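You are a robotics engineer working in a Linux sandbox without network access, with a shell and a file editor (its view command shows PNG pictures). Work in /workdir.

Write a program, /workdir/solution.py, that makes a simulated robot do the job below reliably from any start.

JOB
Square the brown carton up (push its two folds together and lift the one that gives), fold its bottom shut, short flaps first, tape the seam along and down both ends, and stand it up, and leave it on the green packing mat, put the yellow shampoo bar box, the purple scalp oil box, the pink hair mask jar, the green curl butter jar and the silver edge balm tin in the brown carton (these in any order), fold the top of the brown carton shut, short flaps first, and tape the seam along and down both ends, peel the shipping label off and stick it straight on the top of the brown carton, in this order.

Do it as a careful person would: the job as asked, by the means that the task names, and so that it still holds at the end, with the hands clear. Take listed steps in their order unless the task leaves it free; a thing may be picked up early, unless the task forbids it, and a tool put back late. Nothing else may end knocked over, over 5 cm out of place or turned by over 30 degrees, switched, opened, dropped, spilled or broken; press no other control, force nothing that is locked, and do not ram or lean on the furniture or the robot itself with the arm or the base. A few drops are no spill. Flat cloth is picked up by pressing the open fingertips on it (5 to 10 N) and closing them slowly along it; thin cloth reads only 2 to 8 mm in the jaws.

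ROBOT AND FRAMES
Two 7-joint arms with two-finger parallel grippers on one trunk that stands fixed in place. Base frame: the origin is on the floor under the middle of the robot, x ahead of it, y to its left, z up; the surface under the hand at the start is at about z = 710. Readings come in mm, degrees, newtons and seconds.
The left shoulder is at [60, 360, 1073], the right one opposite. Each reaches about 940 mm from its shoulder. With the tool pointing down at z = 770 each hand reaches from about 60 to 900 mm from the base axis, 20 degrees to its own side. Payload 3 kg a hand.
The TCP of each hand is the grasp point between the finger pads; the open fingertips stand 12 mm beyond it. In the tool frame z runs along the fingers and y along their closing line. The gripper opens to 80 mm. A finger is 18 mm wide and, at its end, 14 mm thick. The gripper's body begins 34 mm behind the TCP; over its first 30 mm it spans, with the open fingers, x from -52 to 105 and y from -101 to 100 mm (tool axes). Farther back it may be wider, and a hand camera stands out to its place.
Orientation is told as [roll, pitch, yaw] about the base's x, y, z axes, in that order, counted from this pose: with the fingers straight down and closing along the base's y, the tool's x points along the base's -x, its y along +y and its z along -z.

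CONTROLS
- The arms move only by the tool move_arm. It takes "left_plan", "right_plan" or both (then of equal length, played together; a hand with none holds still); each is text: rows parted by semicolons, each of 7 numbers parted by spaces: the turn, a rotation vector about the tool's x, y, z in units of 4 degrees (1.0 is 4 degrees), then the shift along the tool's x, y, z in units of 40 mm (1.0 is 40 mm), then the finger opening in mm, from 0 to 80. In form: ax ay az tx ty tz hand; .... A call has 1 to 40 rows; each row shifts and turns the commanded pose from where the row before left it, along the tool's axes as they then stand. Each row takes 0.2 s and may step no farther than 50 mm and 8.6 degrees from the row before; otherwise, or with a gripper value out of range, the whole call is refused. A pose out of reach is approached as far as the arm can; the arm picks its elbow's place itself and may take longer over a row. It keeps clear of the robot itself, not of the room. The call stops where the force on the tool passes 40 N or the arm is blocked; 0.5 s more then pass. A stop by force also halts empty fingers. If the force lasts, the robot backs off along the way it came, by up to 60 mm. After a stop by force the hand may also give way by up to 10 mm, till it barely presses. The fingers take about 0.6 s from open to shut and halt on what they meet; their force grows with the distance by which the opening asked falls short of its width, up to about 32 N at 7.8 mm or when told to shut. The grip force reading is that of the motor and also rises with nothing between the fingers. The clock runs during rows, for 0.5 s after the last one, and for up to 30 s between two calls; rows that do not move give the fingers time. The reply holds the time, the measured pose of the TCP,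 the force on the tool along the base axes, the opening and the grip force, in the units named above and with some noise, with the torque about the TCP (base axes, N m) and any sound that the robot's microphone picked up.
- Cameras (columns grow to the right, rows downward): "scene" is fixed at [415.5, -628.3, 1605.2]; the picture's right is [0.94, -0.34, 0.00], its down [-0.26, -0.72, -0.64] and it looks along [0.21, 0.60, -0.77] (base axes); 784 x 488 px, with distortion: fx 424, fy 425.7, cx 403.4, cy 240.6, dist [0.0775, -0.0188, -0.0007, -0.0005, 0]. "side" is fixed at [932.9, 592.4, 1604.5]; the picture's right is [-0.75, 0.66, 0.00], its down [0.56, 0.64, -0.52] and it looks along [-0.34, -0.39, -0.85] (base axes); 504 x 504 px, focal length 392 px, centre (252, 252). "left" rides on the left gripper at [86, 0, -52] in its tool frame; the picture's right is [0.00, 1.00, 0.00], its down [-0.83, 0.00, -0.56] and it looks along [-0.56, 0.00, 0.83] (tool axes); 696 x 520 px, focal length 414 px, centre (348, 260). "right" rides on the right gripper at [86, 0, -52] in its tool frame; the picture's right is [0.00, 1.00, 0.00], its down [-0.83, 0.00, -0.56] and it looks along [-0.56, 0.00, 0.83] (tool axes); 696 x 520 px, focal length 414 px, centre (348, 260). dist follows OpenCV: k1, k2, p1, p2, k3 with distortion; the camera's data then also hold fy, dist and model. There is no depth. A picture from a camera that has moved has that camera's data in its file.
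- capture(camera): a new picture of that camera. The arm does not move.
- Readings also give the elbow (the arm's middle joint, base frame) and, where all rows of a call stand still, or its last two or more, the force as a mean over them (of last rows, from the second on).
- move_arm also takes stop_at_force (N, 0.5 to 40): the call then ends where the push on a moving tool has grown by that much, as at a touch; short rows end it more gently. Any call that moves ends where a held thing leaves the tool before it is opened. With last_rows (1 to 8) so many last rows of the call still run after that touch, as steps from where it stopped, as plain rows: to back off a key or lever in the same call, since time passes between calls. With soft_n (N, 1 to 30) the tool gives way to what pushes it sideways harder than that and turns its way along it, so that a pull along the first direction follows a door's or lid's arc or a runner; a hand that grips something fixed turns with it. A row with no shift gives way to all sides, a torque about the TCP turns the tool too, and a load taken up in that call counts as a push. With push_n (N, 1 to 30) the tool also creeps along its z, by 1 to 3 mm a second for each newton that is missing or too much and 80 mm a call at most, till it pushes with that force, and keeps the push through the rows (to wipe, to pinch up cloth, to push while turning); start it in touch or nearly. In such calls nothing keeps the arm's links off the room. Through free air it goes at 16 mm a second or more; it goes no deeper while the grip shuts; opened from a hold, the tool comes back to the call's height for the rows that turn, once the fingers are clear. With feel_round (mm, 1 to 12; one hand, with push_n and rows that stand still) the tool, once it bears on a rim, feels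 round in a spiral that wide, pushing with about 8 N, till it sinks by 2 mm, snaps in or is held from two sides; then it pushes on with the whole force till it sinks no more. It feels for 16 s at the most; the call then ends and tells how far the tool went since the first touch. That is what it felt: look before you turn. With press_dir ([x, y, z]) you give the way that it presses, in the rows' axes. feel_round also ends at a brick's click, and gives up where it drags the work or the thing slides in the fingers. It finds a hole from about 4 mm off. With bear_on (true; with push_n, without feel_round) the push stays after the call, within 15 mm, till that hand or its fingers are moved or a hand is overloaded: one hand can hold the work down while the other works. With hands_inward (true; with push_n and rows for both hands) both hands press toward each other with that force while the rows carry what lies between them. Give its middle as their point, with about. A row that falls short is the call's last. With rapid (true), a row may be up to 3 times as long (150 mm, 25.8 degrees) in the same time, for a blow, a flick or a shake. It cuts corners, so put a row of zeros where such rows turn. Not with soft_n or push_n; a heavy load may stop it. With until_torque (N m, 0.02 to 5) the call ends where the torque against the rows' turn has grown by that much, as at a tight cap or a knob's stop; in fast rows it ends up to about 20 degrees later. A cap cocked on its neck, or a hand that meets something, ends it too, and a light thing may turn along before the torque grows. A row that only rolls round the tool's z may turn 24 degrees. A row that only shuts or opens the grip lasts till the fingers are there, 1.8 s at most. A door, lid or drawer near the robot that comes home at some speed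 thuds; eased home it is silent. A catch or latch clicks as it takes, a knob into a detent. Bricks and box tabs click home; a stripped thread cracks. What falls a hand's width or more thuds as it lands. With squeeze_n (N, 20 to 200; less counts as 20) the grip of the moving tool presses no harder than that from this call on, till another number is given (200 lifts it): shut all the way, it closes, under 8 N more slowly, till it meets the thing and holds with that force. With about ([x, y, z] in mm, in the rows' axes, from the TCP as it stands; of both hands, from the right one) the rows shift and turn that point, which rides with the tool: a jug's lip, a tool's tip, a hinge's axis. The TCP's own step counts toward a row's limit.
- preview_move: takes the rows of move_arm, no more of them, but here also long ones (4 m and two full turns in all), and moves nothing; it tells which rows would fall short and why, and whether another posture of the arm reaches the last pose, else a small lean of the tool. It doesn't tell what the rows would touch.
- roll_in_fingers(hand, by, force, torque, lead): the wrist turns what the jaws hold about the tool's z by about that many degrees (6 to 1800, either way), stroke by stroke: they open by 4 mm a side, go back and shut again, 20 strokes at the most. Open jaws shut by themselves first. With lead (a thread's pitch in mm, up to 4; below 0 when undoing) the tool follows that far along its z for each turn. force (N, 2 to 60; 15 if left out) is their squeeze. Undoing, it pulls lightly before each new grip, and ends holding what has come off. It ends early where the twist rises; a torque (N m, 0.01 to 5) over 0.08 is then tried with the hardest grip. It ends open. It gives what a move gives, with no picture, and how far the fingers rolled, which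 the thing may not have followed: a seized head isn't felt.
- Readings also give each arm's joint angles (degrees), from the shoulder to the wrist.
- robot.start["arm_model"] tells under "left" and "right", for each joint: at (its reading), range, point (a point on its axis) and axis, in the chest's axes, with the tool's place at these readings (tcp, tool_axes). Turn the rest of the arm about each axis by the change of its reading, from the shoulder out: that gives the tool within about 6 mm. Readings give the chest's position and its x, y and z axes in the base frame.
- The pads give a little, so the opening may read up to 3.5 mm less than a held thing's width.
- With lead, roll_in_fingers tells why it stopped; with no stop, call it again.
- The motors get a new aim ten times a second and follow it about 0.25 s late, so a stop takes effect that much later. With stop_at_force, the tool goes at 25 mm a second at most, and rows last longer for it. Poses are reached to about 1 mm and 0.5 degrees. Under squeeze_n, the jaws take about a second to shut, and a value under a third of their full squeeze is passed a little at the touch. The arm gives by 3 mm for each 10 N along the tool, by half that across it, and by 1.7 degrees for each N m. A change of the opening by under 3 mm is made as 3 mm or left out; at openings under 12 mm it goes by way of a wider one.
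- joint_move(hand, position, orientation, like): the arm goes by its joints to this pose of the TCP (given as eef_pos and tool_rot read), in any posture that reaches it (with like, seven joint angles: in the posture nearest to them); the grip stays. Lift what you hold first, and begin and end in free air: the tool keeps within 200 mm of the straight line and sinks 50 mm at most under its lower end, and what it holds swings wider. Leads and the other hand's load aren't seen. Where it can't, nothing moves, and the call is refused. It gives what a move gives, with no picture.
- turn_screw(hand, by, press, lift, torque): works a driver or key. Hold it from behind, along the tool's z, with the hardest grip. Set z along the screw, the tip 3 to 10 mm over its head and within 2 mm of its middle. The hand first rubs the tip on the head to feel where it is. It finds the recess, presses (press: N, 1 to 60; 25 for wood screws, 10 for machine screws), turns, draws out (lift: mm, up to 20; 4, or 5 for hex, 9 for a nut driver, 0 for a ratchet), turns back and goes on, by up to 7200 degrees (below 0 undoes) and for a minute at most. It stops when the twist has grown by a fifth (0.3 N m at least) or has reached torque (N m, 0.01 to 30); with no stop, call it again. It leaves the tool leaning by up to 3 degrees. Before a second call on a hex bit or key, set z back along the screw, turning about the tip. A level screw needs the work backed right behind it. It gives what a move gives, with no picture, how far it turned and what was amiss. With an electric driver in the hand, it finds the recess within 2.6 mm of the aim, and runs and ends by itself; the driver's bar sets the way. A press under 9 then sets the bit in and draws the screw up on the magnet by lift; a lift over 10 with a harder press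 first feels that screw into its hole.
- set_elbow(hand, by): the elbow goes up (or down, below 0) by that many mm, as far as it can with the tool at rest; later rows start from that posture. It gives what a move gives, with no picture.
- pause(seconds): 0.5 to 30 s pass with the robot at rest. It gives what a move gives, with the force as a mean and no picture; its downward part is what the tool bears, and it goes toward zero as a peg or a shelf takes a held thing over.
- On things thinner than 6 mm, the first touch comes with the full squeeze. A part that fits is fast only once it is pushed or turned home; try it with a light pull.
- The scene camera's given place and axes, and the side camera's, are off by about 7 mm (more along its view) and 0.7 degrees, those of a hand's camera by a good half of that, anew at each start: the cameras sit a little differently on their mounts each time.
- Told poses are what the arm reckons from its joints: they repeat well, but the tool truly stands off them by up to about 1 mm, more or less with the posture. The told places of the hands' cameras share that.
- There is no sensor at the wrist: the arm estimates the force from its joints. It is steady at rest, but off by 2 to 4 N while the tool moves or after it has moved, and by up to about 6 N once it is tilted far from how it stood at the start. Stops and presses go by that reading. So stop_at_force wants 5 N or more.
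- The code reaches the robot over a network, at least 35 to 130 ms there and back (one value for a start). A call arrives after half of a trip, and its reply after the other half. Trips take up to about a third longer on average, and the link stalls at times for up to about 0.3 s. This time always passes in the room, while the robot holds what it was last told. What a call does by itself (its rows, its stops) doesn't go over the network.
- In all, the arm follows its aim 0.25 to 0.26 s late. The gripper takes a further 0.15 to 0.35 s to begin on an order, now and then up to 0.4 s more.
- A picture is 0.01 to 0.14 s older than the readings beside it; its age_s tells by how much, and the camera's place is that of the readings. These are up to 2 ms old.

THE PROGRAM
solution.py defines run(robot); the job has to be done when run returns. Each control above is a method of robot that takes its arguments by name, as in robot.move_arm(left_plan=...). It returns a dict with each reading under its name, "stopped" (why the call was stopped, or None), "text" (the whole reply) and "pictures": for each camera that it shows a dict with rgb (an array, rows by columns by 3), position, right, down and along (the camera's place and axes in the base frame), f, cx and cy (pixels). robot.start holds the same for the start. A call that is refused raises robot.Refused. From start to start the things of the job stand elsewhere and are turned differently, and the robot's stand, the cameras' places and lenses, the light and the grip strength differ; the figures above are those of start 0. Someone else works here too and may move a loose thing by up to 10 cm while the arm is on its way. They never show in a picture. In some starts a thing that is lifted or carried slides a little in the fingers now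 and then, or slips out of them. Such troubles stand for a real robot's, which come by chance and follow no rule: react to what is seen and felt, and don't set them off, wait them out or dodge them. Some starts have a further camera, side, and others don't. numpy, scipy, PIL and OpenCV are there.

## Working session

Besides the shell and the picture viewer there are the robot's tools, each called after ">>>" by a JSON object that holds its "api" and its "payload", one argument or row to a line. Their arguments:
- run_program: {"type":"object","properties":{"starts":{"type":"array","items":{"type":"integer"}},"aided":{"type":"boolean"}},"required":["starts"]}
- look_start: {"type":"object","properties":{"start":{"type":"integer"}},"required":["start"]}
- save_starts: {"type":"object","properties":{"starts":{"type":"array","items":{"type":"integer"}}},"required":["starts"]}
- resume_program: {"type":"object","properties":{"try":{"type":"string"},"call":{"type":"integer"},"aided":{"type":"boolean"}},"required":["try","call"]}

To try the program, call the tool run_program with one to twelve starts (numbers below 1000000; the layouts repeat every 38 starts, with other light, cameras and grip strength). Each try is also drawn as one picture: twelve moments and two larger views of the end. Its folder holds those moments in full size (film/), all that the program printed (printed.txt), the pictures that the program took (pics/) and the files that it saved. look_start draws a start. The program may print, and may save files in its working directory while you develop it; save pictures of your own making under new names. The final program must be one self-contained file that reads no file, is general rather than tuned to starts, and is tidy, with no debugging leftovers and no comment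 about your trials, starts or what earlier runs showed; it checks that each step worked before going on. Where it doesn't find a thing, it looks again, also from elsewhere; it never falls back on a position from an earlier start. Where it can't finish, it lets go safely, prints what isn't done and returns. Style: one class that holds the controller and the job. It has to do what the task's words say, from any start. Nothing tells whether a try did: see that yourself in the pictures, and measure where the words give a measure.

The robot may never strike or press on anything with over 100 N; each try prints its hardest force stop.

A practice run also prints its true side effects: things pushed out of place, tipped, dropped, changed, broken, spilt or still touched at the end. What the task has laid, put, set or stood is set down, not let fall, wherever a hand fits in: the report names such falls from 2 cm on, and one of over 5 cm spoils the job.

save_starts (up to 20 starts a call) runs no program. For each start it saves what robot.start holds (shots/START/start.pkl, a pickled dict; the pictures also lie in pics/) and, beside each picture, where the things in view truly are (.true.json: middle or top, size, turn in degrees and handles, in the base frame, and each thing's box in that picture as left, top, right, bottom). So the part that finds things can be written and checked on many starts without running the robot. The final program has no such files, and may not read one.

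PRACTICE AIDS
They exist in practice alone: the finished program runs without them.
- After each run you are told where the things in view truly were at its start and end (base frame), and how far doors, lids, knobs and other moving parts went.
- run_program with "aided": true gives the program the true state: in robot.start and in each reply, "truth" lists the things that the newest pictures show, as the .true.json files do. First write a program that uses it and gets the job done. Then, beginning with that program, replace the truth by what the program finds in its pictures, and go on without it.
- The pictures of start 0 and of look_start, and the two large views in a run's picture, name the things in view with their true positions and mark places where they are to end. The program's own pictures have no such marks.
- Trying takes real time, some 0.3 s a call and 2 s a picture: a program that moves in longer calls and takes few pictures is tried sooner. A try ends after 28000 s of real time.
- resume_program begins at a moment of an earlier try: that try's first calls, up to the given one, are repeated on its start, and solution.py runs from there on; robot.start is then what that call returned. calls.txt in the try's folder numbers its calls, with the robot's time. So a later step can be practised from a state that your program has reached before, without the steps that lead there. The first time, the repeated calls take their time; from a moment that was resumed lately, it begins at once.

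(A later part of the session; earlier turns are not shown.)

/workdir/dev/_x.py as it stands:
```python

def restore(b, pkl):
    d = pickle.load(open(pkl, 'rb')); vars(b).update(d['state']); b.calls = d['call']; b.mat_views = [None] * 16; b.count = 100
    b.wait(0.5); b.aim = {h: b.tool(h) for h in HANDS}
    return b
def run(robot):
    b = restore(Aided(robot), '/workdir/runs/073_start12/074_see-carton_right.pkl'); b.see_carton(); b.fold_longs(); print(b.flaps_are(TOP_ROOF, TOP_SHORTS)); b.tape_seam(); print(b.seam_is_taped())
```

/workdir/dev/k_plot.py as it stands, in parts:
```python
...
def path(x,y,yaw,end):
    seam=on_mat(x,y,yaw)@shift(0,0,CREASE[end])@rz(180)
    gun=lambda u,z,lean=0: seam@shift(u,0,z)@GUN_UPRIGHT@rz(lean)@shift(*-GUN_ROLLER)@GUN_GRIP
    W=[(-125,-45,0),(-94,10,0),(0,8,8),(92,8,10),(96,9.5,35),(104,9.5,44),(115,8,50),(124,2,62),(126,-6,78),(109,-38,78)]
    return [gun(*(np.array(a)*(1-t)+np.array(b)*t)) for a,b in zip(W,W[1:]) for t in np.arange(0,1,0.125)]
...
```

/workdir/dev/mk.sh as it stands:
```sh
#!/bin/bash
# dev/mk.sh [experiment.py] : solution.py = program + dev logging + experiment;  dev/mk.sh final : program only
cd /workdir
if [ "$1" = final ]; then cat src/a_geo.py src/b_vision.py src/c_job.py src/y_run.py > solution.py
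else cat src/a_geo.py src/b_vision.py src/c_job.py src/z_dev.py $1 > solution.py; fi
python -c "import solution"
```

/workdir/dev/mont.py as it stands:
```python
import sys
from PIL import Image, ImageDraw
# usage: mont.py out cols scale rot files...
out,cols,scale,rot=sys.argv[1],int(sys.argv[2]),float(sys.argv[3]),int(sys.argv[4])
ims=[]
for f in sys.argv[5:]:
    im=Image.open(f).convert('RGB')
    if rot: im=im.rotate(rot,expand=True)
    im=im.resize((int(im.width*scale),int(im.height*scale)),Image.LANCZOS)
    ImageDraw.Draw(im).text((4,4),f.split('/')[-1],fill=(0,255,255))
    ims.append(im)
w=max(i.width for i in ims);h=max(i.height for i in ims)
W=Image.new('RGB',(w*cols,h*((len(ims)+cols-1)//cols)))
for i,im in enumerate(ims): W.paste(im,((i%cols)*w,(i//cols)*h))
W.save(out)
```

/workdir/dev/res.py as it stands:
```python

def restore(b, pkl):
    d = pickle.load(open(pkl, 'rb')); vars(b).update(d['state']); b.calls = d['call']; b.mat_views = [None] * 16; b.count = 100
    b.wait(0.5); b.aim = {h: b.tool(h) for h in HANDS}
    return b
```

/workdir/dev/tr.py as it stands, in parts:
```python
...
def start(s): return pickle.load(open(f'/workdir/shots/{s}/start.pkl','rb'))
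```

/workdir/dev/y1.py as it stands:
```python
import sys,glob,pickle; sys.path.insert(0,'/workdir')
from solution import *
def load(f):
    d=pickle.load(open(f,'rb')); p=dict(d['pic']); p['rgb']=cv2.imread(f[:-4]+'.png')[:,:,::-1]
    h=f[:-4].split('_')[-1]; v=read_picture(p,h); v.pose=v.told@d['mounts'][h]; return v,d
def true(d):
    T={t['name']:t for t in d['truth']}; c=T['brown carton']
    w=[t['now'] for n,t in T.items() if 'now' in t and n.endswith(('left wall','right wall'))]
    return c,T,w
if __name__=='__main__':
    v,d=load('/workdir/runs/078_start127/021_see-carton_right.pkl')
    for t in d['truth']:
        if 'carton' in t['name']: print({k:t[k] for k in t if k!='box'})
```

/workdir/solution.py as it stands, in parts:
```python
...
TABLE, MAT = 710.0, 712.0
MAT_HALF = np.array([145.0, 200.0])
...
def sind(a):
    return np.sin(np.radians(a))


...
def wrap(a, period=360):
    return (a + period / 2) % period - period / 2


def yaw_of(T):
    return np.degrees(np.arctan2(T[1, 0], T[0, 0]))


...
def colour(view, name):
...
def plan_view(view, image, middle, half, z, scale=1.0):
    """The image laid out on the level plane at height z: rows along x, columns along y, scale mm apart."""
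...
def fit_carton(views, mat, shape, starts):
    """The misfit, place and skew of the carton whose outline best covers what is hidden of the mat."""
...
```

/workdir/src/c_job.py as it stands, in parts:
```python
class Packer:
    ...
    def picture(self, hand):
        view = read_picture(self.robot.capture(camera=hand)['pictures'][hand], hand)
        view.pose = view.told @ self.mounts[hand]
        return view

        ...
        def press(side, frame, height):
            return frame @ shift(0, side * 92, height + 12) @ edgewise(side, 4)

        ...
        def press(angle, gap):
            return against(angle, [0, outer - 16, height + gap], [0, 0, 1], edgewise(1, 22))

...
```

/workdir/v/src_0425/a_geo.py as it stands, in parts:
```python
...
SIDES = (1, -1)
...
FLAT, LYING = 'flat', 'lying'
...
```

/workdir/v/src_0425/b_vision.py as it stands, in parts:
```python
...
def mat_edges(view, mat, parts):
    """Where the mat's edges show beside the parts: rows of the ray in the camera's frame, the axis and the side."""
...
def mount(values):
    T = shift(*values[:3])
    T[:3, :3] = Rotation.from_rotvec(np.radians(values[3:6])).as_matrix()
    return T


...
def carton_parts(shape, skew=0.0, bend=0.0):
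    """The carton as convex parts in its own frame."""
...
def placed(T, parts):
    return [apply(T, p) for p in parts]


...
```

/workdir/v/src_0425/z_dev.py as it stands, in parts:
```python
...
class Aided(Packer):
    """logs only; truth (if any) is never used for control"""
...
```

```bash
cd /workdir && cat > dev/y3.py <<'E'
import sys; sys.path.insert(0,'/workdir/dev')
from y1 import *
import solution as S
def truth(d):
    T={t['name']:t for t in d['truth']}
    try:
        a=np.array(T['brown carton']['centre'][:2]); b=np.array(T['brown carton back wall']['centre'][:2])
    except KeyError: return None
    yaw=wrap(T['brown carton']['yaw'],180)
    if 'brown carton left wall' in T:
        e=np.array(T['brown carton back wall']['pivot'][:2])-T['brown carton left wall']['pivot'][:2]; yaw=wrap(np.degrees(np.arctan2(e[1],e[0])),180)
    return (a+b)/2,yaw,0,T['brown carton']['centre'][2]
def cases(pat='078_*'):
  for f in sorted(glob.glob('/workdir/runs/%s/*see-carton_right.pkl'%pat)):
    d=pickle.load(open(f,'rb')); t=truth(d)
    if t is None or abs(t[1])>20: continue
    end='bottom' if t[3]>800 else 'top'
    T={x['name']:x for x in d['truth']}
    fl=[T[n]['now'] for n in ('brown carton front %s flap'%end,'brown carton back %s flap'%end) if n in T]
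    if not fl or min(fl)<40: continue
    shape=(end,90,52 if min(fl)<70 else 90)
    n=int(f.split('/')[-1][:3]); g=glob.glob(f.rsplit('/',1)[0]+'/%03d_see-carton_left.pkl'%(n-1))[0]
    yield f,load(g)[0],load(f)[0],d,shape,t
if __name__=='__main__':
  C=list(cases())
  for k in (3,5,7):
    S.off_mat=lambda views,mat,scale:[plan_view(v,cv2.dilate(-colour(v,'green'),cv2.getStructuringElement(cv2.MORPH_ELLIPSE,(k,k))),mat,MAT_HALF-3-k//2,MAT,scale) for v in views]
    rows={}
    for f,vl,vr,d,shape,t in C:
        o=[]
        for views in ([vl,vr],[vr],[vl]):
            m,P,sk=S.fit_carton(views,d['mat'],shape,[d['guess']])
            dy=P[1,3]-t[0][1]; dyaw=wrap(yaw_of(P)-t[1],180)
            o+=[P[0,3]-t[0][0],dy-100*sind(dyaw),dy+100*sind(dyaw)]
        rows.setdefault(shape[0],[]).append(o)
        if np.abs(o[:6]).max()>6: print('   ',f[-38:-20],shape,np.round(t[0]),d['mat'].round(),np.round(o))
    for s,r in rows.items():
        r=np.array(r); print(k,s,len(r),'mean',np.round(r.mean(0),1),'\n   std ',np.round(r.std(0),1),'\n   max ',np.round(np.abs(r).max(0),1))
E
python dev/y3.py
```

```text
    /078_start114/021_ ('bottom', 90, 52) [640. -22.] [660.  55.] [-4. -1. -2. -9.  1.  2.  2. -3. -3.]
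    /078_start115/025_ ('bottom', 90, 90) [667.  73.] [760. 155.] [ 2. 12. -8.  2. 12. -2. -2. -1. -1.]
    /078_start115/031_ ('bottom', 90, 90) [664.  75.] [760. 155.] [ 0.  8. -6.  3. 14. -6.  8. -4. -4.]
    /078_start121/031_ ('bottom', 90, 90) [677.  27.] [710. 105.] [-3.  1. -0. -6.  1.  2. -2. -2. -2.]
    /078_start125/025_ ('bottom', 90, 90) [670.  70.] [709. 154.] [-4. -2. -1. -6.  1.  1.  2. -3. -4.]
    /078_start127/021_ ('bottom', 90, 52) [622.  30.] [609. 109.] [ 0.  6.  6. -6.  5.  8.  4.  6.  4.]
    /078_start127/025_ ('bottom', 90, 90) [624.  22.] [609. 109.] [ 0.  5.  5. -1.  5.  7. -0.  7.  1.]
    /078_start127/031_ ('bottom', 90, 90) [628.  22.] [609. 109.] [ 0.  5.  5. -5.  4.  7. -1.  6.  4.]
    /078_start127/076_ ('top', 90, 52) [620.  38.] [609. 109.] [-1.  5.  6. -1.  4.  8. -2.  5.  4.]
    /078_start127/080_ ('top', 90, 90) [622.  38.] [609. 109.] [-1.  6.  7. -3.  6.  9. -2.  4.  5.]
    /078_start127/087_ ('top', 90, 90) [620.  37.] [609. 109.] [-2.  5.  7. -4.  5.  9. -1.  5.  6.]
3 bottom 27 mean [-0.4  1.5 -1.1 -2.6  2.5  1.7  2.4 -1.5 -1.9] 
   std  [2.1 3.2 3.  2.7 3.4 2.5 2.5 3.  2. ] 
   max  [ 4.  11.6  8.1  9.  14.1  8.   8.5  7.5  4.4]
3 top 43 mean [-0.2  0.5  1.3  1.1  2.4  2.3 -1.7 -1.3 -0.9] 
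   std  [1.1 1.9 2.  2.  1.8 2.3 1.8 1.9 1.9] 
   max  [2.1 5.7 7.  5.  5.9 9.4 5.  5.1 5.6]
    /078_start114/025_ ('bottom', 90, 90) [642. -28.] [660.  55.] [-3. -1. -1. -8. -2.  0.  3. -2. -2.]
    /078_start114/085_ ('top', 90, 90) [642. -16.] [660.  55.] [-1.  2.  2.  4.  4. 11. -6.  1.  1.]
    /078_start114/091_ ('top', 90, 90) [643. -16.] [660.  55.] [-1.  2.  2.  4.  9.  2. -4.  1.  1.]
    /078_start114/098_ ('top', 90, 90) [638. -16.] [660.  55.] [-1.  1.  2.  2.  8.  3. -4.  1.  1.]
    /078_start115/025_ ('bottom', 90, 90) [667.  73.] [760. 155.] [ 1.  6. -2.  2. 11. -3.  2. -0. -0.]
    /078_start115/031_ ('bottom', 90, 90) [664.  75.] [760. 155.] [ 2. 11. -8.  1.  7. -2.  2. -3. -2.]
    /078_start121/069_ ('top', 90, 52) [660.  35.] [710. 105.] [ 0. -0.  0.  8.  9. -3. -4.  1.  0.]
    /078_start121/073_ ('top', 90, 90) [662.  37.] [710. 105.] [ 0.  1.  1.  1.  6.  5. -1.  0.  1.]
    /078_start122/073_ ('top', 90, 90) [608.  84.] [611. 155.] [-0.  1.  5.  1.  6.  5.  1.  1.  0.]
    /078_start122/079_ ('top', 90, 90) [608.  84.] [611. 155.] [ 1.  2. -1.  0.  6.  5.  1.  0.  0.]
    /078_start125/076_ ('top', 90, 90) [674.  78.] [709. 154.] [ 0.  3.  0.  6.  8.  2. -2. -0. -1.]
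    /078_start125/083_ ('top', 90, 90) [671.  78.] [709. 154.] [ 0.  0. -0.  4.  8.  1. -4.  0. -1.]
    /078_start125/086_ ('top', 90, 90) [687.  74.] [709. 154.] [-1.  1. -1.  5.  8.  2. -5.  0. -1.]
    /078_start127/021_ ('bottom', 90, 52) [622.  30.] [609. 109.] [-1.  5.  7. -5.  4.  6.  2.  6.  6.]
    /078_start127/031_ ('bottom', 90, 90) [628.  22.] [609. 109.] [-1.  6.  4. -7.  2.  5.  2.  7.  6.]
    /078_start127/076_ ('top', 90, 52) [620.  38.] [609. 109.] [-2.  4.  6. -3.  3.  5. -2.  6.  6.]
    /078_start127/080_ ('top', 90, 90) [622.  38.] [609. 109.] [-2.  6.  7. -4.  8. 10. -3.  5.  5.]
    /078_start127/087_ ('top', 90, 90) [620.  37.] [609. 109.] [-3.  6.  8. -4.  7. 11. -5.  6.  6.]
    /078_start128/070_ ('top', 90, 90) [639. -20.] [662.  54.] [ 2.  1. -0.  6.  7.  4. -2. -0. -1.]
    /078_start129/079_ ('top', 90, 90) [612. -14.] [611.  54.] [ 0. -0.  1.  0.  3.  7. -4. -1.  1.]
    /078_start130/075_ ('top', 90, 90) [646. -26.] [660.  55.] [-1. -0.  3. -1.  8.  7. -0.  0.  2.]
    /078_start130/082_ ('top', 90, 90) [646. -26.] [660.  55.] [-0.  2.  2. -1.  7.  6. -2. -0.  1.]
5 bottom 27 mean [-0.4  0.7 -0.2 -2.9  1.1  0.7  2.6 -0.7 -0.4] 
   std  [1.4 3.1 2.5 2.4 2.9 2.  1.6 2.5 2.3] 
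   max  [ 3.  11.2  7.6  7.5 11.5  6.   5.7  6.6  5.8]
5 top 43 mean [-0.   0.7  0.9  1.4  3.5  2.3 -2.3  0.   0.4] 
   std  [0.9 1.8 2.2 2.7 3.4 3.8 1.7 1.8 1.8] 
   max  [ 2.6  5.8  8.5  8.5  8.6 11.3  5.5  6.2  6.2]
    /078_start114/021_ ('bottom', 90, 52) [640. -22.] [660.  55.] [-2. -1. -1. -8. -3. -1.  4. -1.  1.]
    /078_start114/025_ ('bottom', 90, 90) [642. -28.] [660.  55.] [-2. -2. -0. -6. -3. -1. -2. -1. -1.]
    /078_start114/085_ ('top', 90, 90) [642. -16.] [660.  55.] [-0.  1.  8.  4.  3.  9. -3.  2.  3.]
    /078_start114/091_ ('top', 90, 90) [643. -16.] [660.  55.] [-0.  2.  3.  6.  7. 13. -4.  2.  2.]
    /078_start114/098_ ('top', 90, 90) [638. -16.] [660.  55.] [-0.  3.  3.  7.  6. 13. -2.  2.  2.]
    /078_start115/025_ ('bottom', 90, 90) [667.  73.] [760. 155.] [ 2.  4. -2.  2.  9. -3.  3.  1.  1.]
    /078_start115/031_ ('bottom', 90, 90) [664.  75.] [760. 155.] [ 3.  9. -6.  3.  9. -5.  3. -1. -1.]
    /078_start121/069_ ('top', 90, 52) [660.  35.] [710. 105.] [ 1. -2.  3. 10. 11. -7. -5.  1.  2.]
    /078_start121/073_ ('top', 90, 90) [662.  37.] [710. 105.] [ 1.  3.  2.  4.  4. 15. -3.  2.  1.]
    /078_start121/080_ ('top', 90, 90) [661.  36.] [710. 105.] [ 1.  2.  4.  2.  8.  7. -4.  1.  2.]
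    /078_start121/083_ ('top', 90, 90) [688.  32.] [710. 105.] [ 0.  2.  3.  6.  7.  5. -3.  1.  3.]
    /078_start122/073_ ('top', 90, 90) [608.  84.] [611. 155.] [-0.  3.  2. -2.  8.  7.  1.  2.  1.]
    /078_start122/079_ ('top', 90, 90) [608.  84.] [611. 155.] [ 0.  5.  0. -1.  9.  3.  1.  2.  1.]
    /078_start122/085_ ('top', 90, 90) [609.  84.] [611. 155.] [-0.  5.  1.  0.  8.  5.  0.  2.  1.]
    /078_start125/076_ ('top', 90, 90) [674.  78.] [709. 154.] [ 1.  1.  1.  8. 10.  3. -4.  1.  0.]
    /078_start125/083_ ('top', 90, 90) [671.  78.] [709. 154.] [ 1.  3. -1. 10. 12.  1. -4.  2. -1.]
    /078_start125/086_ ('top', 90, 90) [687.  74.] [709. 154.] [ 0.  2.  1.  6.  9.  2. -5.  1.  0.]
    /078_start127/031_ ('bottom', 90, 90) [628.  22.] [609. 109.] [-2.  7.  3. -7.  2.  3.  2.  8.  7.]
    /078_start127/076_ ('top', 90, 52) [620.  38.] [609. 109.] [-2.  3.  8. -2.  1.  5. -6.  7.  7.]
    /078_start127/080_ ('top', 90, 90) [622.  38.] [609. 109.] [-3.  6.  8. -5.  9. 13. -4.  7.  7.]
    /078_start127/087_ ('top', 90, 90) [620.  37.] [609. 109.] [-3.  8.  9. -7. 11. 10. -6.  7.  8.]
    /078_start128/070_ ('top', 90, 90) [639. -20.] [662.  54.] [ 2.  2. -0.  6.  9.  7. -2.  2. -1.]
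    /078_start128/077_ ('top', 90, 90) [640. -22.] [662.  54.] [ 1.  0.  1.  6.  7.  8. -1. -0.  1.]
    /078_start129/068_ ('top', 90, 90) [612. -14.] [611.  54.] [-0.  4.  2. -1. 12.  2. -2. -0.  2.]
    /078_start129/075_ ('top', 90, 90) [612. -14.] [611.  54.] [-0.  1.  3. -1.  6.  8. -4. -0.  2.]
    /078_start129/079_ ('top', 90, 90) [612. -14.] [611.  54.] [-0.  3.  2.  0.  6.  8. -4.  0.  2.]
    /078_start129/083_ ('top', 90, 90) [612. -14.] [611.  54.] [-1.  0.  5.  0.  6.  8. -6.  0.  3.]
    /078_start130/075_ ('top', 90, 90) [646. -26.] [660.  55.] [-1.  2.  3. -2.  9. 10. -2.  1.  3.]
    /078_start130/082_ ('top', 90, 90) [646. -26.] [660.  55.] [-1.  1.  3. -2. 10. 10. -2.  1.  3.]
7 bottom 27 mean [-0.3  0.5 -0.3 -2.9 -0.1 -0.5  1.9  0.7  0.7] 
   std  [1.1 2.7 2.1 2.7 3.1 2.  1.6 2.6 2.1] 
   max  [3.  9.4 5.9 7.5 9.5 5.  5.5 8.5 7.3]
7 top 43 mean [-0.1  1.4  1.3  2.   4.1  2.8 -2.6  1.3  1.5] 
   std  [1.  2.  2.8 3.8 4.9 5.7 1.8 1.7 1.8] 
   max  [ 3.1  7.7  8.6 10.5 12.2 14.6  6.1  6.7  7.6]
```

```bash
cd /workdir && for d in runs/078_*; do echo ${d##*start} $(grep "^MAT\|^END" $d/log.txt); done
```

```text
114 MAT [659.3,53.0] [660.0, 55.0, 712.0] END [659.8,54.5] ['[0.0,-0.3,-5.1]', '[2.8,-0.6,4.4]']
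115 MAT [764.2,157.7] [760.0, 155.0, 712.0] END [760.3,154.8] ['[-2.2,-1.2,-0.5]', '[-0.6,-2.4,-9.4]']
118 MAT [610.6,-46.5] [610.0, -45.0, 712.0] END [611.2,-45.6] ['[4.0,1.2,-1.6]', '[-2.7,-0.8,-2.0]']
120 MAT [607.3,5.5] [610.0, 5.0, 712.0] END [610.3,5.0] ['[0.3,0.9,5.4]', '[1.4,-1.4,7.5]']
121 MAT [705.6,99.8] [710.0, 105.0, 712.0] END [709.6,105.2] ['[3.3,1.3,3.4]', '[3.3,4.3,1.0]']
122 MAT [612.2,153.9] [610.0, 155.0, 712.0] END [610.6,154.7] ['[0.2,-0.8,-3.9]', '[-1.4,1.8,-0.9]']
124 MAT [608.6,6.9] [610.0, 5.0, 712.0] END [611.3,4.0] ['[-2.6,2.4,2.3]', '[0.4,0.6,3.9]']
125 MAT [710.7,150.6] [710.0, 155.0, 712.0] END [709.3,153.6] ['[1.4,-1.1,-5.4]', '[1.8,1.6,1.4]']
127 MAT [610.3,108.2] [610.0, 105.0, 712.0] END [609.4,108.7] ['[-0.6,4.0,6.6]', '[-0.4,1.0,-3.9]']
128 MAT [661.0,56.3] [660.0, 55.0, 712.0] END [661.6,53.9] ['[-2.5,0.2,5.9]', '[-0.4,-2.7,0.1]']
129 MAT [608.0,52.5] [610.0, 55.0, 712.0] END [610.5,54.4] ['[2.9,-0.6,-3.0]', '[-2.3,2.9,0.7]']
130 MAT [659.9,56.4] [660.0, 55.0, 712.0] END [659.5,55.1] ['[-0.9,-4.3,-6.4]', '[-0.0,0.6,-3.8]']
```

```bash
cd /workdir && cat > dev/y4.py <<'E'
import sys; sys.path.insert(0,'/workdir/dev')
from y1 import *
def sightings(run,n=18):
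    fs=[f for f in sorted(glob.glob('/workdir/runs/%s/*.pkl'%run)) if 'survey' in f or 'see-carton' in f]
    out=[]; last=pickle.load(open(fs[-1],'rb'))
    allf=sorted(glob.glob('/workdir/runs/%s/*.pkl'%run))
    for f in fs[:n]:
        v,d=load(f); v.pose=v.told@last['mounts'][v.hand]
        i=allf.index(f)
        nxt=[g for g in allf[i+1:] if ('survey' not in g) and not ('see-carton_right' in g and g==allf[i+1])][0]
        e=pickle.load(open(nxt,'rb'))
        T={t['name']:t for t in d['truth']}
        out.append((f,v,d,e))
    return out,last
if __name__=='__main__':
    S,last=sightings(sys.argv[1],16)
    for f,v,d,e in S:
        parts=placed(d['guess'] if d['guess'] is not None else e['guess'],carton_parts(d['shape'] or FLAT))
        rows=mat_edges(v,last['mat'],parts)
        pose=v.pose; rays,axis=rows[:,:3]@pose[:3,:3].T,np.int32(rows[:,3])
        spots=pose[:3,3]+rays*(MAT-0.5-pose[2,3])/rays[:,2:]
        gap=(spots[np.arange(len(axis)),axis]-last['mat'][axis]-rows[:,4]*MAT_HALF[axis])
        print(f.split('/')[-1][:22],d['shape'],np.round(pose[:3,3]),' '.join('%s%+d:n%d %.1f+-%.1f'%('xy'[a],s,m.sum(),gap[m].mean(),gap[m].std()) for a in (0,1) for s in SIDES for m in [(axis==a)&(rows[:,4]==s)] if m.any()))
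E
python dev/y4.py 078_start127; python dev/mont.py v/m.png 3 0.7 0 runs/078_start127/00[1-4]_*.png runs/078_start127/02[01]_*.png
```

```text
001_survey_left.pkl None [ 405.  430. 1157.] x+1:n1 -3.1+-0.0 x-1:n6 -1.2+-0.0 y+1:n19 0.3+-0.1
002_survey_left.pkl None [ 405.  129. 1157.] x+1:n11 1.7+-0.3 x-1:n18 1.0+-0.6 y+1:n18 1.4+-0.3 y-1:n3 1.3+-0.0
003_survey_right.pkl None [ 398. -369. 1166.] x-1:n6 1.0+-0.2 y-1:n3 -2.0+-0.0
004_survey_right.pkl None [ 397.  -30. 1166.] x-1:n17 1.9+-0.7 y+1:n17 -1.3+-0.4 y-1:n3 -0.9+-0.1
008_see-carton_left.pk flat [ 584.  383. 1059.] x+1:n14 -0.5+-0.6 x-1:n15 0.0+-0.2 y-1:n2 5.9+-0.0
009_see-carton_right.p flat [ 583. -274. 1063.] x+1:n14 -1.4+-0.5 x-1:n15 -0.8+-0.7 y+1:n19 1.1+-0.8 y-1:n2 -0.8+-0.0
010_see-carton_left.pk flat [ 575.  432. 1059.] x+1:n23 -1.7+-0.9 x-1:n11 -0.6+-0.1 y+1:n19 0.6+-0.3
011_see-carton_right.p flat [ 576. -225. 1064.] x+1:n12 -0.6+-0.5 x-1:n13 -0.3+-0.6 y-1:n19 -0.0+-0.6
012_see-carton_left.pk flat [ 577.  382. 1059.] x+1:n9 0.2+-0.4 x-1:n10 0.2+-0.1
013_see-carton_right.p flat [ 578. -274. 1064.] x+1:n5 0.4+-0.2 x-1:n4 0.1+-0.1
014_see-carton_left.pk lying [ 570.  384. 1059.] x+1:n10 -0.4+-0.5 x-1:n10 -0.2+-0.1
015_see-carton_right.p lying [ 570. -273. 1064.] x+1:n5 -0.1+-0.1 x-1:n4 -0.1+-0.1 y-1:n19 -0.5+-1.0
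016_see-carton_left.pk ('bottom', 0, 0) [ 571.  379. 1058.] x+1:n17 -0.7+-0.8 x-1:n15 0.1+-0.1
017_see-carton_right.p ('bottom', 0, 0) [ 572. -278. 1063.] x+1:n11 -0.1+-0.2 x-1:n12 -0.4+-0.3 y-1:n19 -0.6+-1.0
018_see-carton_left.pk ('bottom', 90, 0) [ 589.  353. 1058.] x+1:n12 -0.1+-0.6 x-1:n18 0.2+-0.1
019_see-carton_right.p ('bottom', 90, 0) [ 591. -306. 1062.] x+1:n4 -0.1+-0.1 x-1:n10 -0.2+-0.3 y-1:n19 -0.2+-0.9
```

View /workdir/v/m.png

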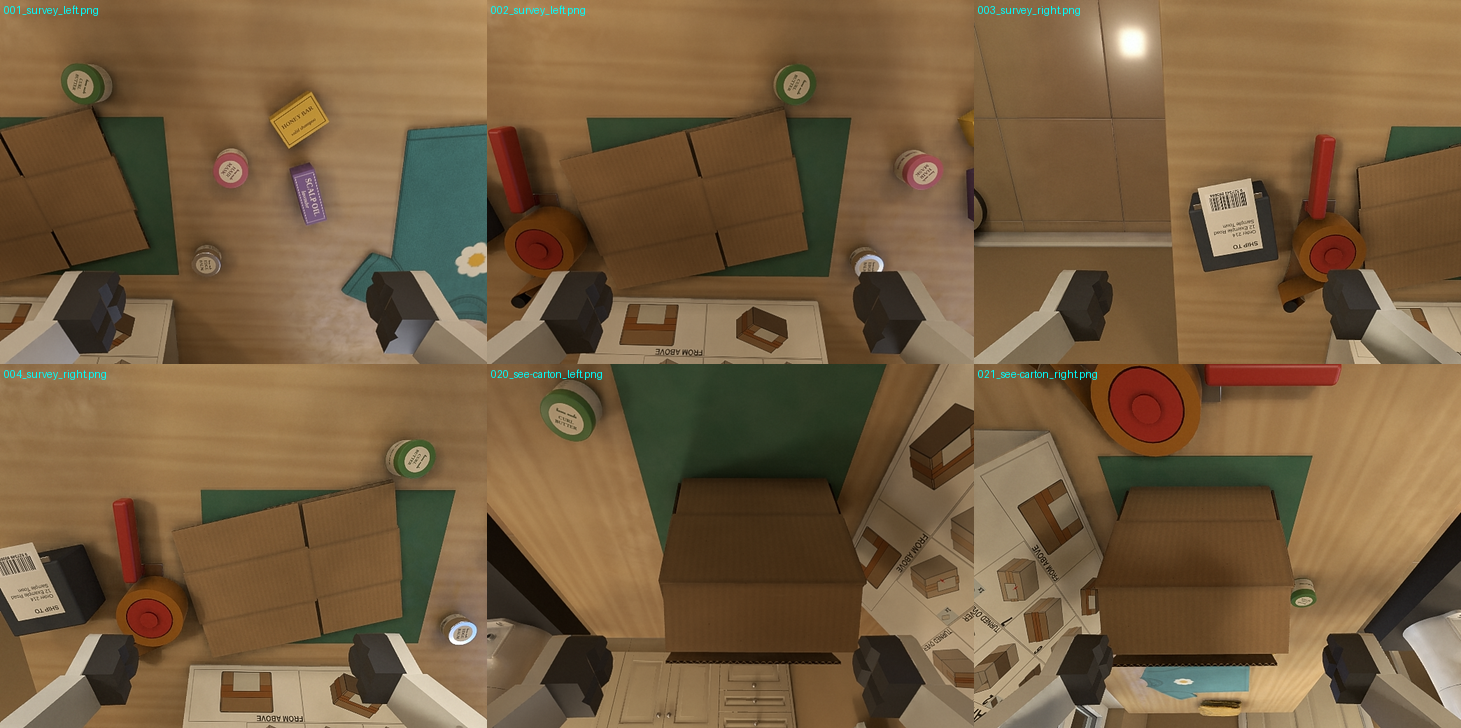

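```bash
cd /workdir && cat > dev/y5.py <<'E'
import sys,os; sys.path.insert(0,'/workdir/dev')
from y4 import *
import time
def get(run):
    c='/workdir/v/cal_%s.pkl'%run
    if os.path.exists(c): return pickle.load(open(c,'rb'))
    S,last=sightings(run,16); out=[]
    for f,v,d,e in S:
        parts=placed(e['guess'] if 'flat'==d['shape'] or d['guess'] is None else d['guess'],carton_parts(d['shape'] or FLAT))
        out.append((v.hand,v.told,mat_edges(v,last['mat'],parts)))
        T={t['name']:t for t in d['truth']}
        if 'green packing mat' in T: tm=T['green packing mat']
    r=out,last['mat'],tm; pickle.dump(r,open(c,'wb')); return r
def cal(sightings,mat,nfev=20,scale=False,extra=False):
    def misfit(p):
        mounts={'left':mount(p[2:8]),'right':mount(p[8:14])}; gaps=[]
        for hand,told,rows in sightings:
            pose=told@mounts[hand]; rays,axis=rows[:,:3]@pose[:3,:3].T,np.int32(rows[:,3])
            spots=pose[:3,3]+rays*(MAT-0.5-pose[2,3])/rays[:,2:]
            grow=p[14] if extra else 0
            gap=(spots[np.arange(len(axis)),axis]-p[axis]-rows[:,4]*(MAT_HALF[axis]+grow))*rays[:,2]**2
            gaps.append(0.5*gap/(1+(gap/1.5)**2)**0.25)
        return np.concatenate(gaps+[(p[:2]-mat)/30,p[2:14]/np.tile([3,3,4,.4,.4,.4],2),p[14:]/1])
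    r=least_squares(misfit,np.r_[mat,np.zeros(13)],max_nfev=nfev,**({'x_scale':np.r_[3,3,np.tile([3,3,4,.4,.4,.4],2),1]} if scale else {}))
    return r
if __name__=='__main__':
  for d in sorted(glob.glob('/workdir/runs/078_*')):
    S,mat,tm=get(d.split('/')[-1]); o=d[-3:]+' yaw %s'%tm.get('yaw')
    for kw in ({},{'nfev':200},{'scale':True},{'scale':True,'extra':True}):
        t=time.time(); r=cal(S,mat,**kw); o+=' | %s c%.0f n%d g%.1f'%(np.round(r.x[:2]-tm['top'][:2],1),r.cost,r.nfev,r.x[14])
    print(o)
E
python dev/y5.py
```

```text
114 yaw -90.0 | [-0.3 -0.6] c8 n8 g0.0 | [-0.3 -0.6] c8 n8 g0.0 | [-0.3 -0.6] c8 n8 g0.0 | [-0.2 -0.6] c8 n8 g0.1
115 yaw -90.0 | [ 0.4 -0.1] c6 n7 g0.0 | [ 0.4 -0.1] c6 n7 g0.0 | [ 0.4 -0.1] c6 n7 g0.0 | [-0.2 -0.4] c6 n7 g-0.5
118 yaw -90.0 | [ 1.2 -0.6] c8 n9 g0.0 | [ 1.2 -0.6] c8 n9 g0.0 | [ 1.2 -0.6] c8 n9 g0.0 | [ 1.  -0.6] c7 n9 g-0.2
120 yaw -90.0 | [ 0.3 -0. ] c19 n7 g0.0 | [ 0.3 -0. ] c19 n7 g0.0 | [ 0.3 -0. ] c19 n7 g0.0 | [ 0.3 -0. ] c19 n7 g-0.1
121 yaw -90.0 | [-0.6  0. ] c5 n8 g0.0 | [-0.6  0. ] c5 n8 g0.0 | [-0.6  0. ] c5 n8 g0.0 | [-0.5  0.1] c5 n9 g0.2
122 yaw -90.0 | [ 0.6 -0.3] c10 n6 g0.0 | [ 0.6 -0.3] c10 n6 g0.0 | [ 0.6 -0.3] c10 n6 g0.0 | [ 0.4 -0.4] c10 n6 g-0.4
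124 yaw -90.0 | [ 1.1 -1.1] c8 n9 g0.0 | [ 1.1 -1.1] c8 n9 g0.0 | [ 1.1 -1.1] c8 n9 g0.0 | [ 1.3 -1.1] c8 n10 g0.1
125 yaw -90.0 | [-0.7 -1.4] c4 n7 g0.0 | [-0.7 -1.4] c4 n7 g0.0 | [-0.7 -1.4] c4 n7 g0.0 | [-1.1 -1.5] c4 n7 g-0.4
127 yaw -90.0 | [-0.5  3.9] c27 n11 g0.0 | [-0.5  3.9] c27 n11 g0.0 | [-0.5  3.9] c27 n12 g0.0 | [-0.2  3.8] c27 n11 g0.3
128 yaw -90.0 | [ 1.6 -1.1] c8 n8 g0.0 | [ 1.6 -1.1] c8 n8 g0.0 | [ 1.6 -1.1] c8 n8 g0.0 | [ 1.7 -1.1] c8 n8 g0.1
129 yaw -90.0 | [ 0.6 -0.6] c7 n11 g0.0 | [ 0.6 -0.6] c7 n11 g0.0 | [ 0.6 -0.6] c7 n11 g0.0 | [ 0.4 -0.6] c6 n11 g-0.2
130 yaw -90.0 | [-0.6  0. ] c13 n8 g0.0 | [-0.6  0. ] c13 n8 g0.0 | [-0.6  0. ] c13 n8 g0.0 | [-0.8  0. ] c13 n8 g-0.3
```

```bash
cd /workdir && python - <<'E'
import pickle,glob
for d in sorted(glob.glob('runs/078_*')):
    for h in ('left','right'):
        f=sorted(glob.glob(d+'/*survey_%s.pkl'%h))[0]; p=pickle.load(open(f,'rb'))['pic']
        print(d[-3:],h,{k:p[k] for k in p if k not in('position','right','down','along')})
import json
s=set()
for f in glob.glob('shots/*/start.pkl'):
    p=pickle.load(open(f,'rb'))['pictures']
    for h in ('left','right'): s.add(tuple(sorted(p[h])))
print(s)
E
```

```text
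114 left {'f': 414.2, 'cx': 348.0, 'cy': 260.0, 'age_s': 0.021}
114 right {'f': 414.2, 'cx': 348.0, 'cy': 260.0, 'age_s': 0.039}
115 left {'f': 414.2, 'cx': 348.0, 'cy': 260.0, 'age_s': 0.041}
115 right {'f': 414.2, 'cx': 348.0, 'cy': 260.0, 'age_s': 0.042}
118 left {'f': 414.2, 'cx': 348.0, 'cy': 260.0, 'age_s': 0.045}
118 right {'f': 414.2, 'cx': 348.0, 'cy': 260.0, 'age_s': 0.026}
120 left {'f': 414.2, 'cx': 348.0, 'cy': 260.0, 'age_s': 0.122}
120 right {'f': 414.2, 'cx': 348.0, 'cy': 260.0, 'age_s': 0.098}
121 left {'f': 414.2, 'cx': 348.0, 'cy': 260.0, 'age_s': 0.032}
121 right {'f': 414.2, 'cx': 348.0, 'cy': 260.0, 'age_s': 0.048}
122 left {'f': 414.2, 'cx': 348.0, 'cy': 260.0, 'age_s': 0.036}
122 right {'f': 414.2, 'cx': 348.0, 'cy': 260.0, 'age_s': 0.039}
124 left {'f': 414.2, 'cx': 348.0, 'cy': 260.0, 'age_s': 0.026}
124 right {'f': 414.2, 'cx': 348.0, 'cy': 260.0, 'age_s': 0.028}
125 left {'f': 414.2, 'cx': 348.0, 'cy': 260.0, 'age_s': 0.023}
125 right {'f': 414.2, 'cx': 348.0, 'cy': 260.0, 'age_s': 0.055}
127 left {'f': 414.2, 'cx': 348.0, 'cy': 260.0, 'age_s': 0.02}
127 right {'f': 414.2, 'cx': 348.0, 'cy': 260.0, 'age_s': 0.041}
128 left {'f': 414.2, 'cx': 348.0, 'cy': 260.0, 'age_s': 0.017}
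128 right {'f': 414.2, 'cx': 348.0, 'cy': 260.0, 'age_s': 0.033}
129 left {'f': 414.2, 'cx': 348.0, 'cy': 260.0, 'age_s': 0.047}
129 right {'f': 414.2, 'cx': 348.0, 'cy': 260.0, 'age_s': 0.027}
130 left {'f': 414.2, 'cx': 348.0, 'cy': 260.0, 'age_s': 0.018}
130 right {'f': 414.2, 'cx': 348.0, 'cy': 260.0, 'age_s': 0.015}
{('age_s', 'along', 'cx', 'cy', 'down', 'f', 'position', 'rgb', 'right')}
```

```bash
cd /workdir && cat > dev/y6.py <<'E'
import sys; sys.path.insert(0,'/workdir/dev')
from y5 import *
S,mat,tm=get('078_start127')
for i in range(len(S)):
    r=cal(S[:i]+S[i+1:],mat); print(i,S[i][0],np.round(r.x[:2]-tm['top'][:2],1),'c%.0f'%r.cost,np.round(r.x[2:14],1))
r=cal(S[4:],mat); print(np.round(r.x[:2]-tm['top'][:2],1),'c%.0f'%r.cost,np.round(r.x[2:14],1))
E
python dev/y6.py; head -30 runs/078_start127/log.txt | cut -c1-150
```

```text
0 left [-0.1  3.5] c26 [-0.6  4.3  7.1  0.2 -0.2  0.2 -0.6 -0.4 -4.5  0.3  0.5 -0.3]
1 left [-0.3  2.5] c15 [-1.8  1.3  5.9 -0.5 -0.1  0.3  0.2 -0.6 -4.7  0.4  0.4 -0.2]
2 right [-0.5  4.1] c26 [-0.3  4.   6.5  0.2 -0.3  0.1 -0.3 -0.4 -4.   0.3  0.5 -0.3]
3 right [-0.4  5.4] c16 [-0.1  3.   5.7  0.1 -0.2 -0.1  1.4 -0.1 -2.2  0.2  0.2 -0.3]
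4 left [-0.5  3.8] c27 [-0.3  4.1  6.7  0.2 -0.3  0.1 -0.1 -0.2 -4.2  0.3  0.5 -0.3]
5 right [-0.5  4. ] c26 [-0.2  4.   6.5  0.2 -0.3  0.1 -0.4 -0.  -4.   0.3  0.5 -0.4]
6 left [-1.3  2.7] c22 [ 0.3  3.   5.3  0.2 -0.5  0.   1.5 -0.2 -4.3  0.5  0.3 -0.3]
7 right [-0.5  3.9] c27 [-0.3  4.   6.6  0.2 -0.3  0.1 -0.3 -0.2 -4.1  0.3  0.5 -0.4]
8 left [-0.5  3.9] c27 [-0.2  4.1  6.6  0.2 -0.3  0.1 -0.1 -0.2 -4.2  0.3  0.5 -0.3]
9 right [-0.5  3.9] c26 [-0.3  4.1  6.6  0.2 -0.3  0.1 -0.1 -0.3 -4.3  0.3  0.5 -0.3]
10 left [-0.5  3.8] c27 [-0.3  4.1  6.7  0.2 -0.3  0.1 -0.1 -0.2 -4.2  0.3  0.5 -0.3]
11 right [-0.5  3.9] c26 [-0.3  4.1  6.6  0.2 -0.3  0.1 -0.1 -0.3 -4.3  0.3  0.5 -0.3]
12 left [-0.5  3.8] c26 [-0.1  4.1  6.8  0.2 -0.3  0.1 -0.1 -0.2 -4.2  0.3  0.5 -0.3]
13 right [-0.5  3.9] c26 [-0.3  4.   6.6  0.2 -0.3  0.1 -0.1 -0.2 -4.4  0.3  0.5 -0.3]
14 left [-0.5  3.9] c27 [-0.3  4.1  6.7  0.2 -0.3  0.1 -0.1 -0.2 -4.2  0.3  0.5 -0.3]
15 right [-0.5  4. ] c26 [-0.3  4.   6.6  0.2 -0.3  0.1 -0.  -0.3 -4.2  0.3  0.5 -0.4]
[1.4 8.1] c6 [ 0.3 -0.8  2.6 -0.2 -0.   0.   0.3  0.8 -0.1  0.1  0.1 -0.2]
   3 #1 survey:850         [470,430,1090] F[-2,0,-1] M-0.03 o80.0 | [469,-370,1090] F[-1,0,0] M0.11 o80.0 C[595,131,714] y-77 t0 
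   5 #3 survey:851         [470,129,1090] F[0,0,-1] M0.14 o80.0 | [469,-370,1090] F[0,2,1] M0.06 o80.0 C[595,131,714] y-77 t0 lw=2 
   8 #5 survey:850         [470,431,1090] F[-2,0,0] M-0.26 o80.0 | [470,-370,1090] F[-1,-1,0] M0.07 o80.0 C[595,131,714] y-77 t0 
  10 #7 survey:851         [470,430,1090] F[0,0,-2] M0.19 o80.0 | [469,-30,1090] F[0,-1,1] M0.14 o80.0 C[595,131,714] y-77 t0 rw=2 
  14 #9 survey:861         [480,400,1030] F[0,2,0] M0.05 o80.0 | [469,-30,1090] F[-1,-1,1] M0.08 o80.0 C[595,131,714] y-77 t0 lw=2 rw=2 
  17 #10 seek:897           [480,400,1030] F[0,2,-1] M0.05 o80.0 | [619,-192,985] F[1,0,2] M0.14 o80.0 C[595,131,714] y-77 t0 rw=2 
SEEK 5 tape gun 1 [629,-187,739] 0 tilt 0 () err [0.0,3.5]
  19 #12 seek:897           [480,400,1030] F[-1,1,-2] M0.02 o80.0 | [620,-342,986] F[-1,0,1] M0.02 o80.0 C[595,131,714] y-77 t0 lw=2 rw=2 
  21 #14 seek:907           [480,400,1030] F[-1,1,0] M0.03 o80.0 | [560,-344,985] F[0,0,3] M0.13 o80.0 C[595,131,714] y-77 t0 lw=2 rw=2 
SEEK 7 label 2 [590,-344,785] 12 tilt 0 () err [-0.2,2.6]
MAT [610.3,108.2] [610.0, 105.0, 712.0]
  22 #16 step_back:802      [480,400,1030] F[-1,1,0] M0.05 o80.0 | [560,-344,990] F[-1,0,1] M0.07 o80.0 C[595,131,714] y-77 t0 lw=2 rw=2 
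  25 #17 step_back:803      [584,294,1030] F[-1,0,1] M0.11 o80.0 | [583,-176,1030] F[0,-2,1] M-0.03 o80.0 C[595,131,714] y-77 t0 lw=2 rw=2 
LOOK 9 flat [610,58] 13.3 skew 0 off [-2,-2] -1 C[595,131,714] y-77 t0 lw=2 rw=2
  28 #20 align_flat:968     [600,149,784] F[-1,1,-1] M0.07 o29.9 | [620,-33,784] F[-2,0,2] M-0.08 o29.8 C[595,131,714] y-77 t0 lw=2 rw=2 
  29 #21 align_flat:969     [601,150,740] F[-2,2,0] M-0.07 o29.9 | [621,-33,740] F[-1,0,2] M0.0 o29.8 C[595,131,714] y-77 t0 lw=2 rw=2 
  30 #22 align_flat:970     [601,149,735] F[-2,2,7] M0.26 o29.9 | [621,-33,737] F[-6,-3,15] M-0.09 o29.8 C[595,131,714] y-77 t0 lw=2 rw=2 
  32 #23 align_flat:972     [618,197,734] F[-1,-3,12] M-0.14 o30.0 | [597,16,737] F[2,-5,12] M0.15 o29.4 C[609,180,714] y-89 t0 lw=2 rw=2 
  34 #24 align_flat:973     [616,200,784] F[-1,0,1] M-0.04 o29.9 | [594,17,784] F[0,-1,0] M-0.05 o29.8 C[608,181,714] y-89 t0 lw=2 rw=2 
  35 #25 step_back:802      [616,199,990] F[-2,2,-1] M0.1 o29.9 | [594,17,990] F[2,0,0] M0.11 o29.8 C[608,181,714] y-89 t0 lw=2 rw=2 
  37 #26 step_back:803      [575,343,1030] F[-1,3,2] M0.04 o79.7 | [575,-127,1030] F[-2,-1,2] M-0.27 o80.0 C[608,181,714] y-89 t0 lw=2 rw=2 
LOOK 11 flat [607,106] 0.8 skew 0 off [2,-2] 1 C[608,181,714] y-89 t0 lw=2 rw=2
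  40 #29 square_up:996      [605,305,760] F[0,0,1] M0.07 o39.7 | [610,-90,761] F[-1,-2,2] M0.13 o40.0 C[608,181,714] y-89 t0 lw=2 rw=2 
  41 #30 square_up:997      [605,305,724] F[-2,1,3] M0.01 o39.7 | [609,-88,726] F[0,0,2] M0.15 o40.0 C[608,181,714] y-89 t0 lw=2 rw=2 
  43 #31 square_up:998      [606,297,725] F[-2,8,1] M0.02 o39.7 | [610,-81,726] F[-2,-10,5] M-0.01 o39.8 C[608,182,714] y-89 t0 lw=2 rw=2 
  46 #32 square_up:999      [606,296,725] F[-2,26,2] M0.1 o39.8 | [611,-78,753] F[0,-26,6] M0.11 o39.8 C[608,182,714] y-89 t0 lw=12 rw=12 
  48 #33 square_up:1000     [605,298,725] F[0,8,3] M0.02 o39.6 | [610,-63,803] F[1,-8,2] M0.03 o40.0 C[608,184,720] y-89 t4 lw=24 rw=24 
  56 #34 square_up:1004     [608,96,890] F[1,4,2] M0.42 o39.7 | [609,-80,868] F[-2,-4,1] M-0.29 o40.0 C[610,23,800] y-89 t56 lw=135 rw=135 
  61 #35 square_up:1006     [608,96,890] F[1,4,1] M0.42 o39.7 | [609,-80,868] F[-2,-4,2] M-0.29 o40.0 C[610,23,800] y-89 t56 lw=135 rw=135 
  67 #36 square_up:1007     [607,195,736] F[-2,0,2] M-0.1 o39.7 | [609,-64,873] F[-1,0,2] M-0.1 o40.0 C[609,60,714] y-89 t0 lw=88 rw=88 
```

```bash
cd /workdir
sed -n 85,93p runs/078_start127/calls.txt | cut -c1-120; cat > dev/x3.py <<'E'
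def run(robot):
    b = restore(Aided(robot), '/workdir/runs/078_start127/023_seek_right.pkl')
    b.picture('left'); b.picture('right')
E
cat dev/res.py dev/x3.py > dev/_x.py; dev/mk.sh dev/_x.py
```

```text
85 159.5 s move_arm
86 160.8 s move_arm
87 162.8 s move_arm
88 163.9 s move_arm
89 166.9 s move_arm
90 169.3 s move_arm
91 174.8 s move_arm
92 175.7 s move_arm
93 176.5 s move_arm
```

>>> {"api": "resume_program", "payload": {
  "try": "078_start127",
  "call": 90,
  "aided": true
}}

```text
start 127: the program ran to its end; ended at 171 s after 3 calls; force stops 0; side effects: pk carton back bottom is still touched; pk carton front bottom is still touched; pk gun is still touched; picture: runs/080_start127/film.png
truly, at the start (base frame, mm): brown carton middle [595.0, 131.0, 714.0], turned -77.0 degrees; green packing mat top [610.0, 105.0, 712.0], turned -90.0 degrees; yellow shampoo bar box middle [468.0, 506.0, 725.0], turned 125.0 degrees; brown carton inside top [551.0, 121.0, 790.0], turned -77.0 degrees; purple scalp oil box middle [585.0, 529.0, 727.0], turned 18.0 degrees; pink hair mask jar middle [539.0, 407.0, 731.0], turned -39.0 degrees; green curl butter jar middle [417.0, 211.0, 731.0], turned -25.0 degrees; silver edge balm tin middle [713.0, 361.0, 724.0], turned 4.0 degrees; shipping label middle [590.0, -347.0, 785.0], turned -78.0 degrees; brown carton back wall middle [629.0, -15.0, 723.0], turned to 178.0 degrees (shut 90.0, open 0.0); brown carton right wall middle [636.0, -44.0, 716.0], turned to 2.0 degrees (shut 90.0, open 0.0); brown carton back bottom flap middle [543.0, -35.0, 723.0], turned to 0.0 degrees (shut 90.0, open 0.0); brown carton back top flap middle [716.0, 6.0, 723.0], turned to 0.0 degrees (shut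 90.0, open 0.0); brown carton right bottom flap middle [554.0, -63.0, 716.0], turned to -0.0 degrees (shut 90.0, open 0.0); brown carton right top flap middle [719.0, -24.0, 716.0], turned to -0.0 degrees (shut 90.0, open 0.0); red tape gun middle [629.0, -190.0, 739.0], turned 0.0 degrees
truly, at the end (base frame, mm): brown carton middle [621.0, -58.0, 838.0], turned 2.0 degrees; green packing mat top [610.0, 105.0, 712.0], turned -90.0 degrees; yellow shampoo bar box middle [468.0, 506.0, 725.0], turned 125.0 degrees; brown carton inside top [619.0, 19.0, 883.0], turned 2.0 degrees; purple scalp oil box middle [585.0, 529.0, 727.0], turned 18.0 degrees; pink hair mask jar middle [539.0, 407.0, 731.0], turned -39.0 degrees; green curl butter jar middle [417.0, 211.0, 731.0], turned -25.0 degrees; silver edge balm tin middle [713.0, 361.0, 724.0], turned 4.0 degrees; shipping label middle [590.0, -347.0, 785.0], turned -78.0 degrees; brown carton left bottom flap middle [554.0, 15.0, 885.0], turned to 89.6 degrees (shut 90.0, open 0.0); red tape gun middle [629.0, -187.0, 929.0], turned 0.0 degrees; brown carton left wall middle [515.0, 16.0, 838.0], turned to 87.4 degrees (shut 90.0, open 0.0); brown carton back bottom flap middle [624.0, 58.0, 894.0], turned to 82.6 degrees (shut 90.0, open 0.0); brown carton front bottom flap middle [620.0, -20.0, 892.0], turned to 86.1 degrees (shut 90.0, open 0.0); brown carton back wall middle [623.0, 96.0, 838.0], turned to 92.6 degrees (shut 90.0, open 0.0); brown carton right bottom flap middle [691.0, 23.0, 885.0], turned to 89.5 degrees (shut 90.0, open 0.0)
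truly, parts that move: brown carton back wall turns from 90 (shut) to 0 (open) degrees: 178 at the start, 45 to 178 on the way, 92.6 at the end; brown carton right wall turns from 90 (shut) to 0 (open) degrees: 2 at the start, 2 to 135 on the way, 87.4 at the end; brown carton back bottom flap turns from 90 (shut) to 0 (open) degrees: 0 at the start, -0.9 to 90.3 on the way, 82.6 at the end; brown carton back top flap turns from 90 (shut) to 0 (open) degrees: 0 at the start, 0 to 0 on the way, 0 at the end; brown carton right bottom flap turns from 90 (shut) to 0 (open) degrees: -0 at the start, -0 to 152.6 on the way, 89.5 at the end; brown carton right top flap turns from 90 (shut) to 0 (open) degrees: -0 at the start, -0 to -0 on the way, -0 at the end; brown carton left bottom flap turns from 90 (shut) to 0 (open) degrees: 0 at the start, 0 to 150.9 on the way, 89.6 at the end; brown carton front bottom flap turns from 90 (shut) to 0 (open) degrees: 0 at the start, -1.3 to 90.3 on the way, 86.1 at the end
```

```bash
cd /workdir && ls runs/080_start127; python dev/mont.py v/m.png 2 1 0 runs/080_start127/10*.png
```

```text
101_run_left.pkl
101_run_left.png
102_run_right.pkl
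102_run_right.png
calls.txt
film
film.png
log.txt
pics
printed.txt
solution.py
```

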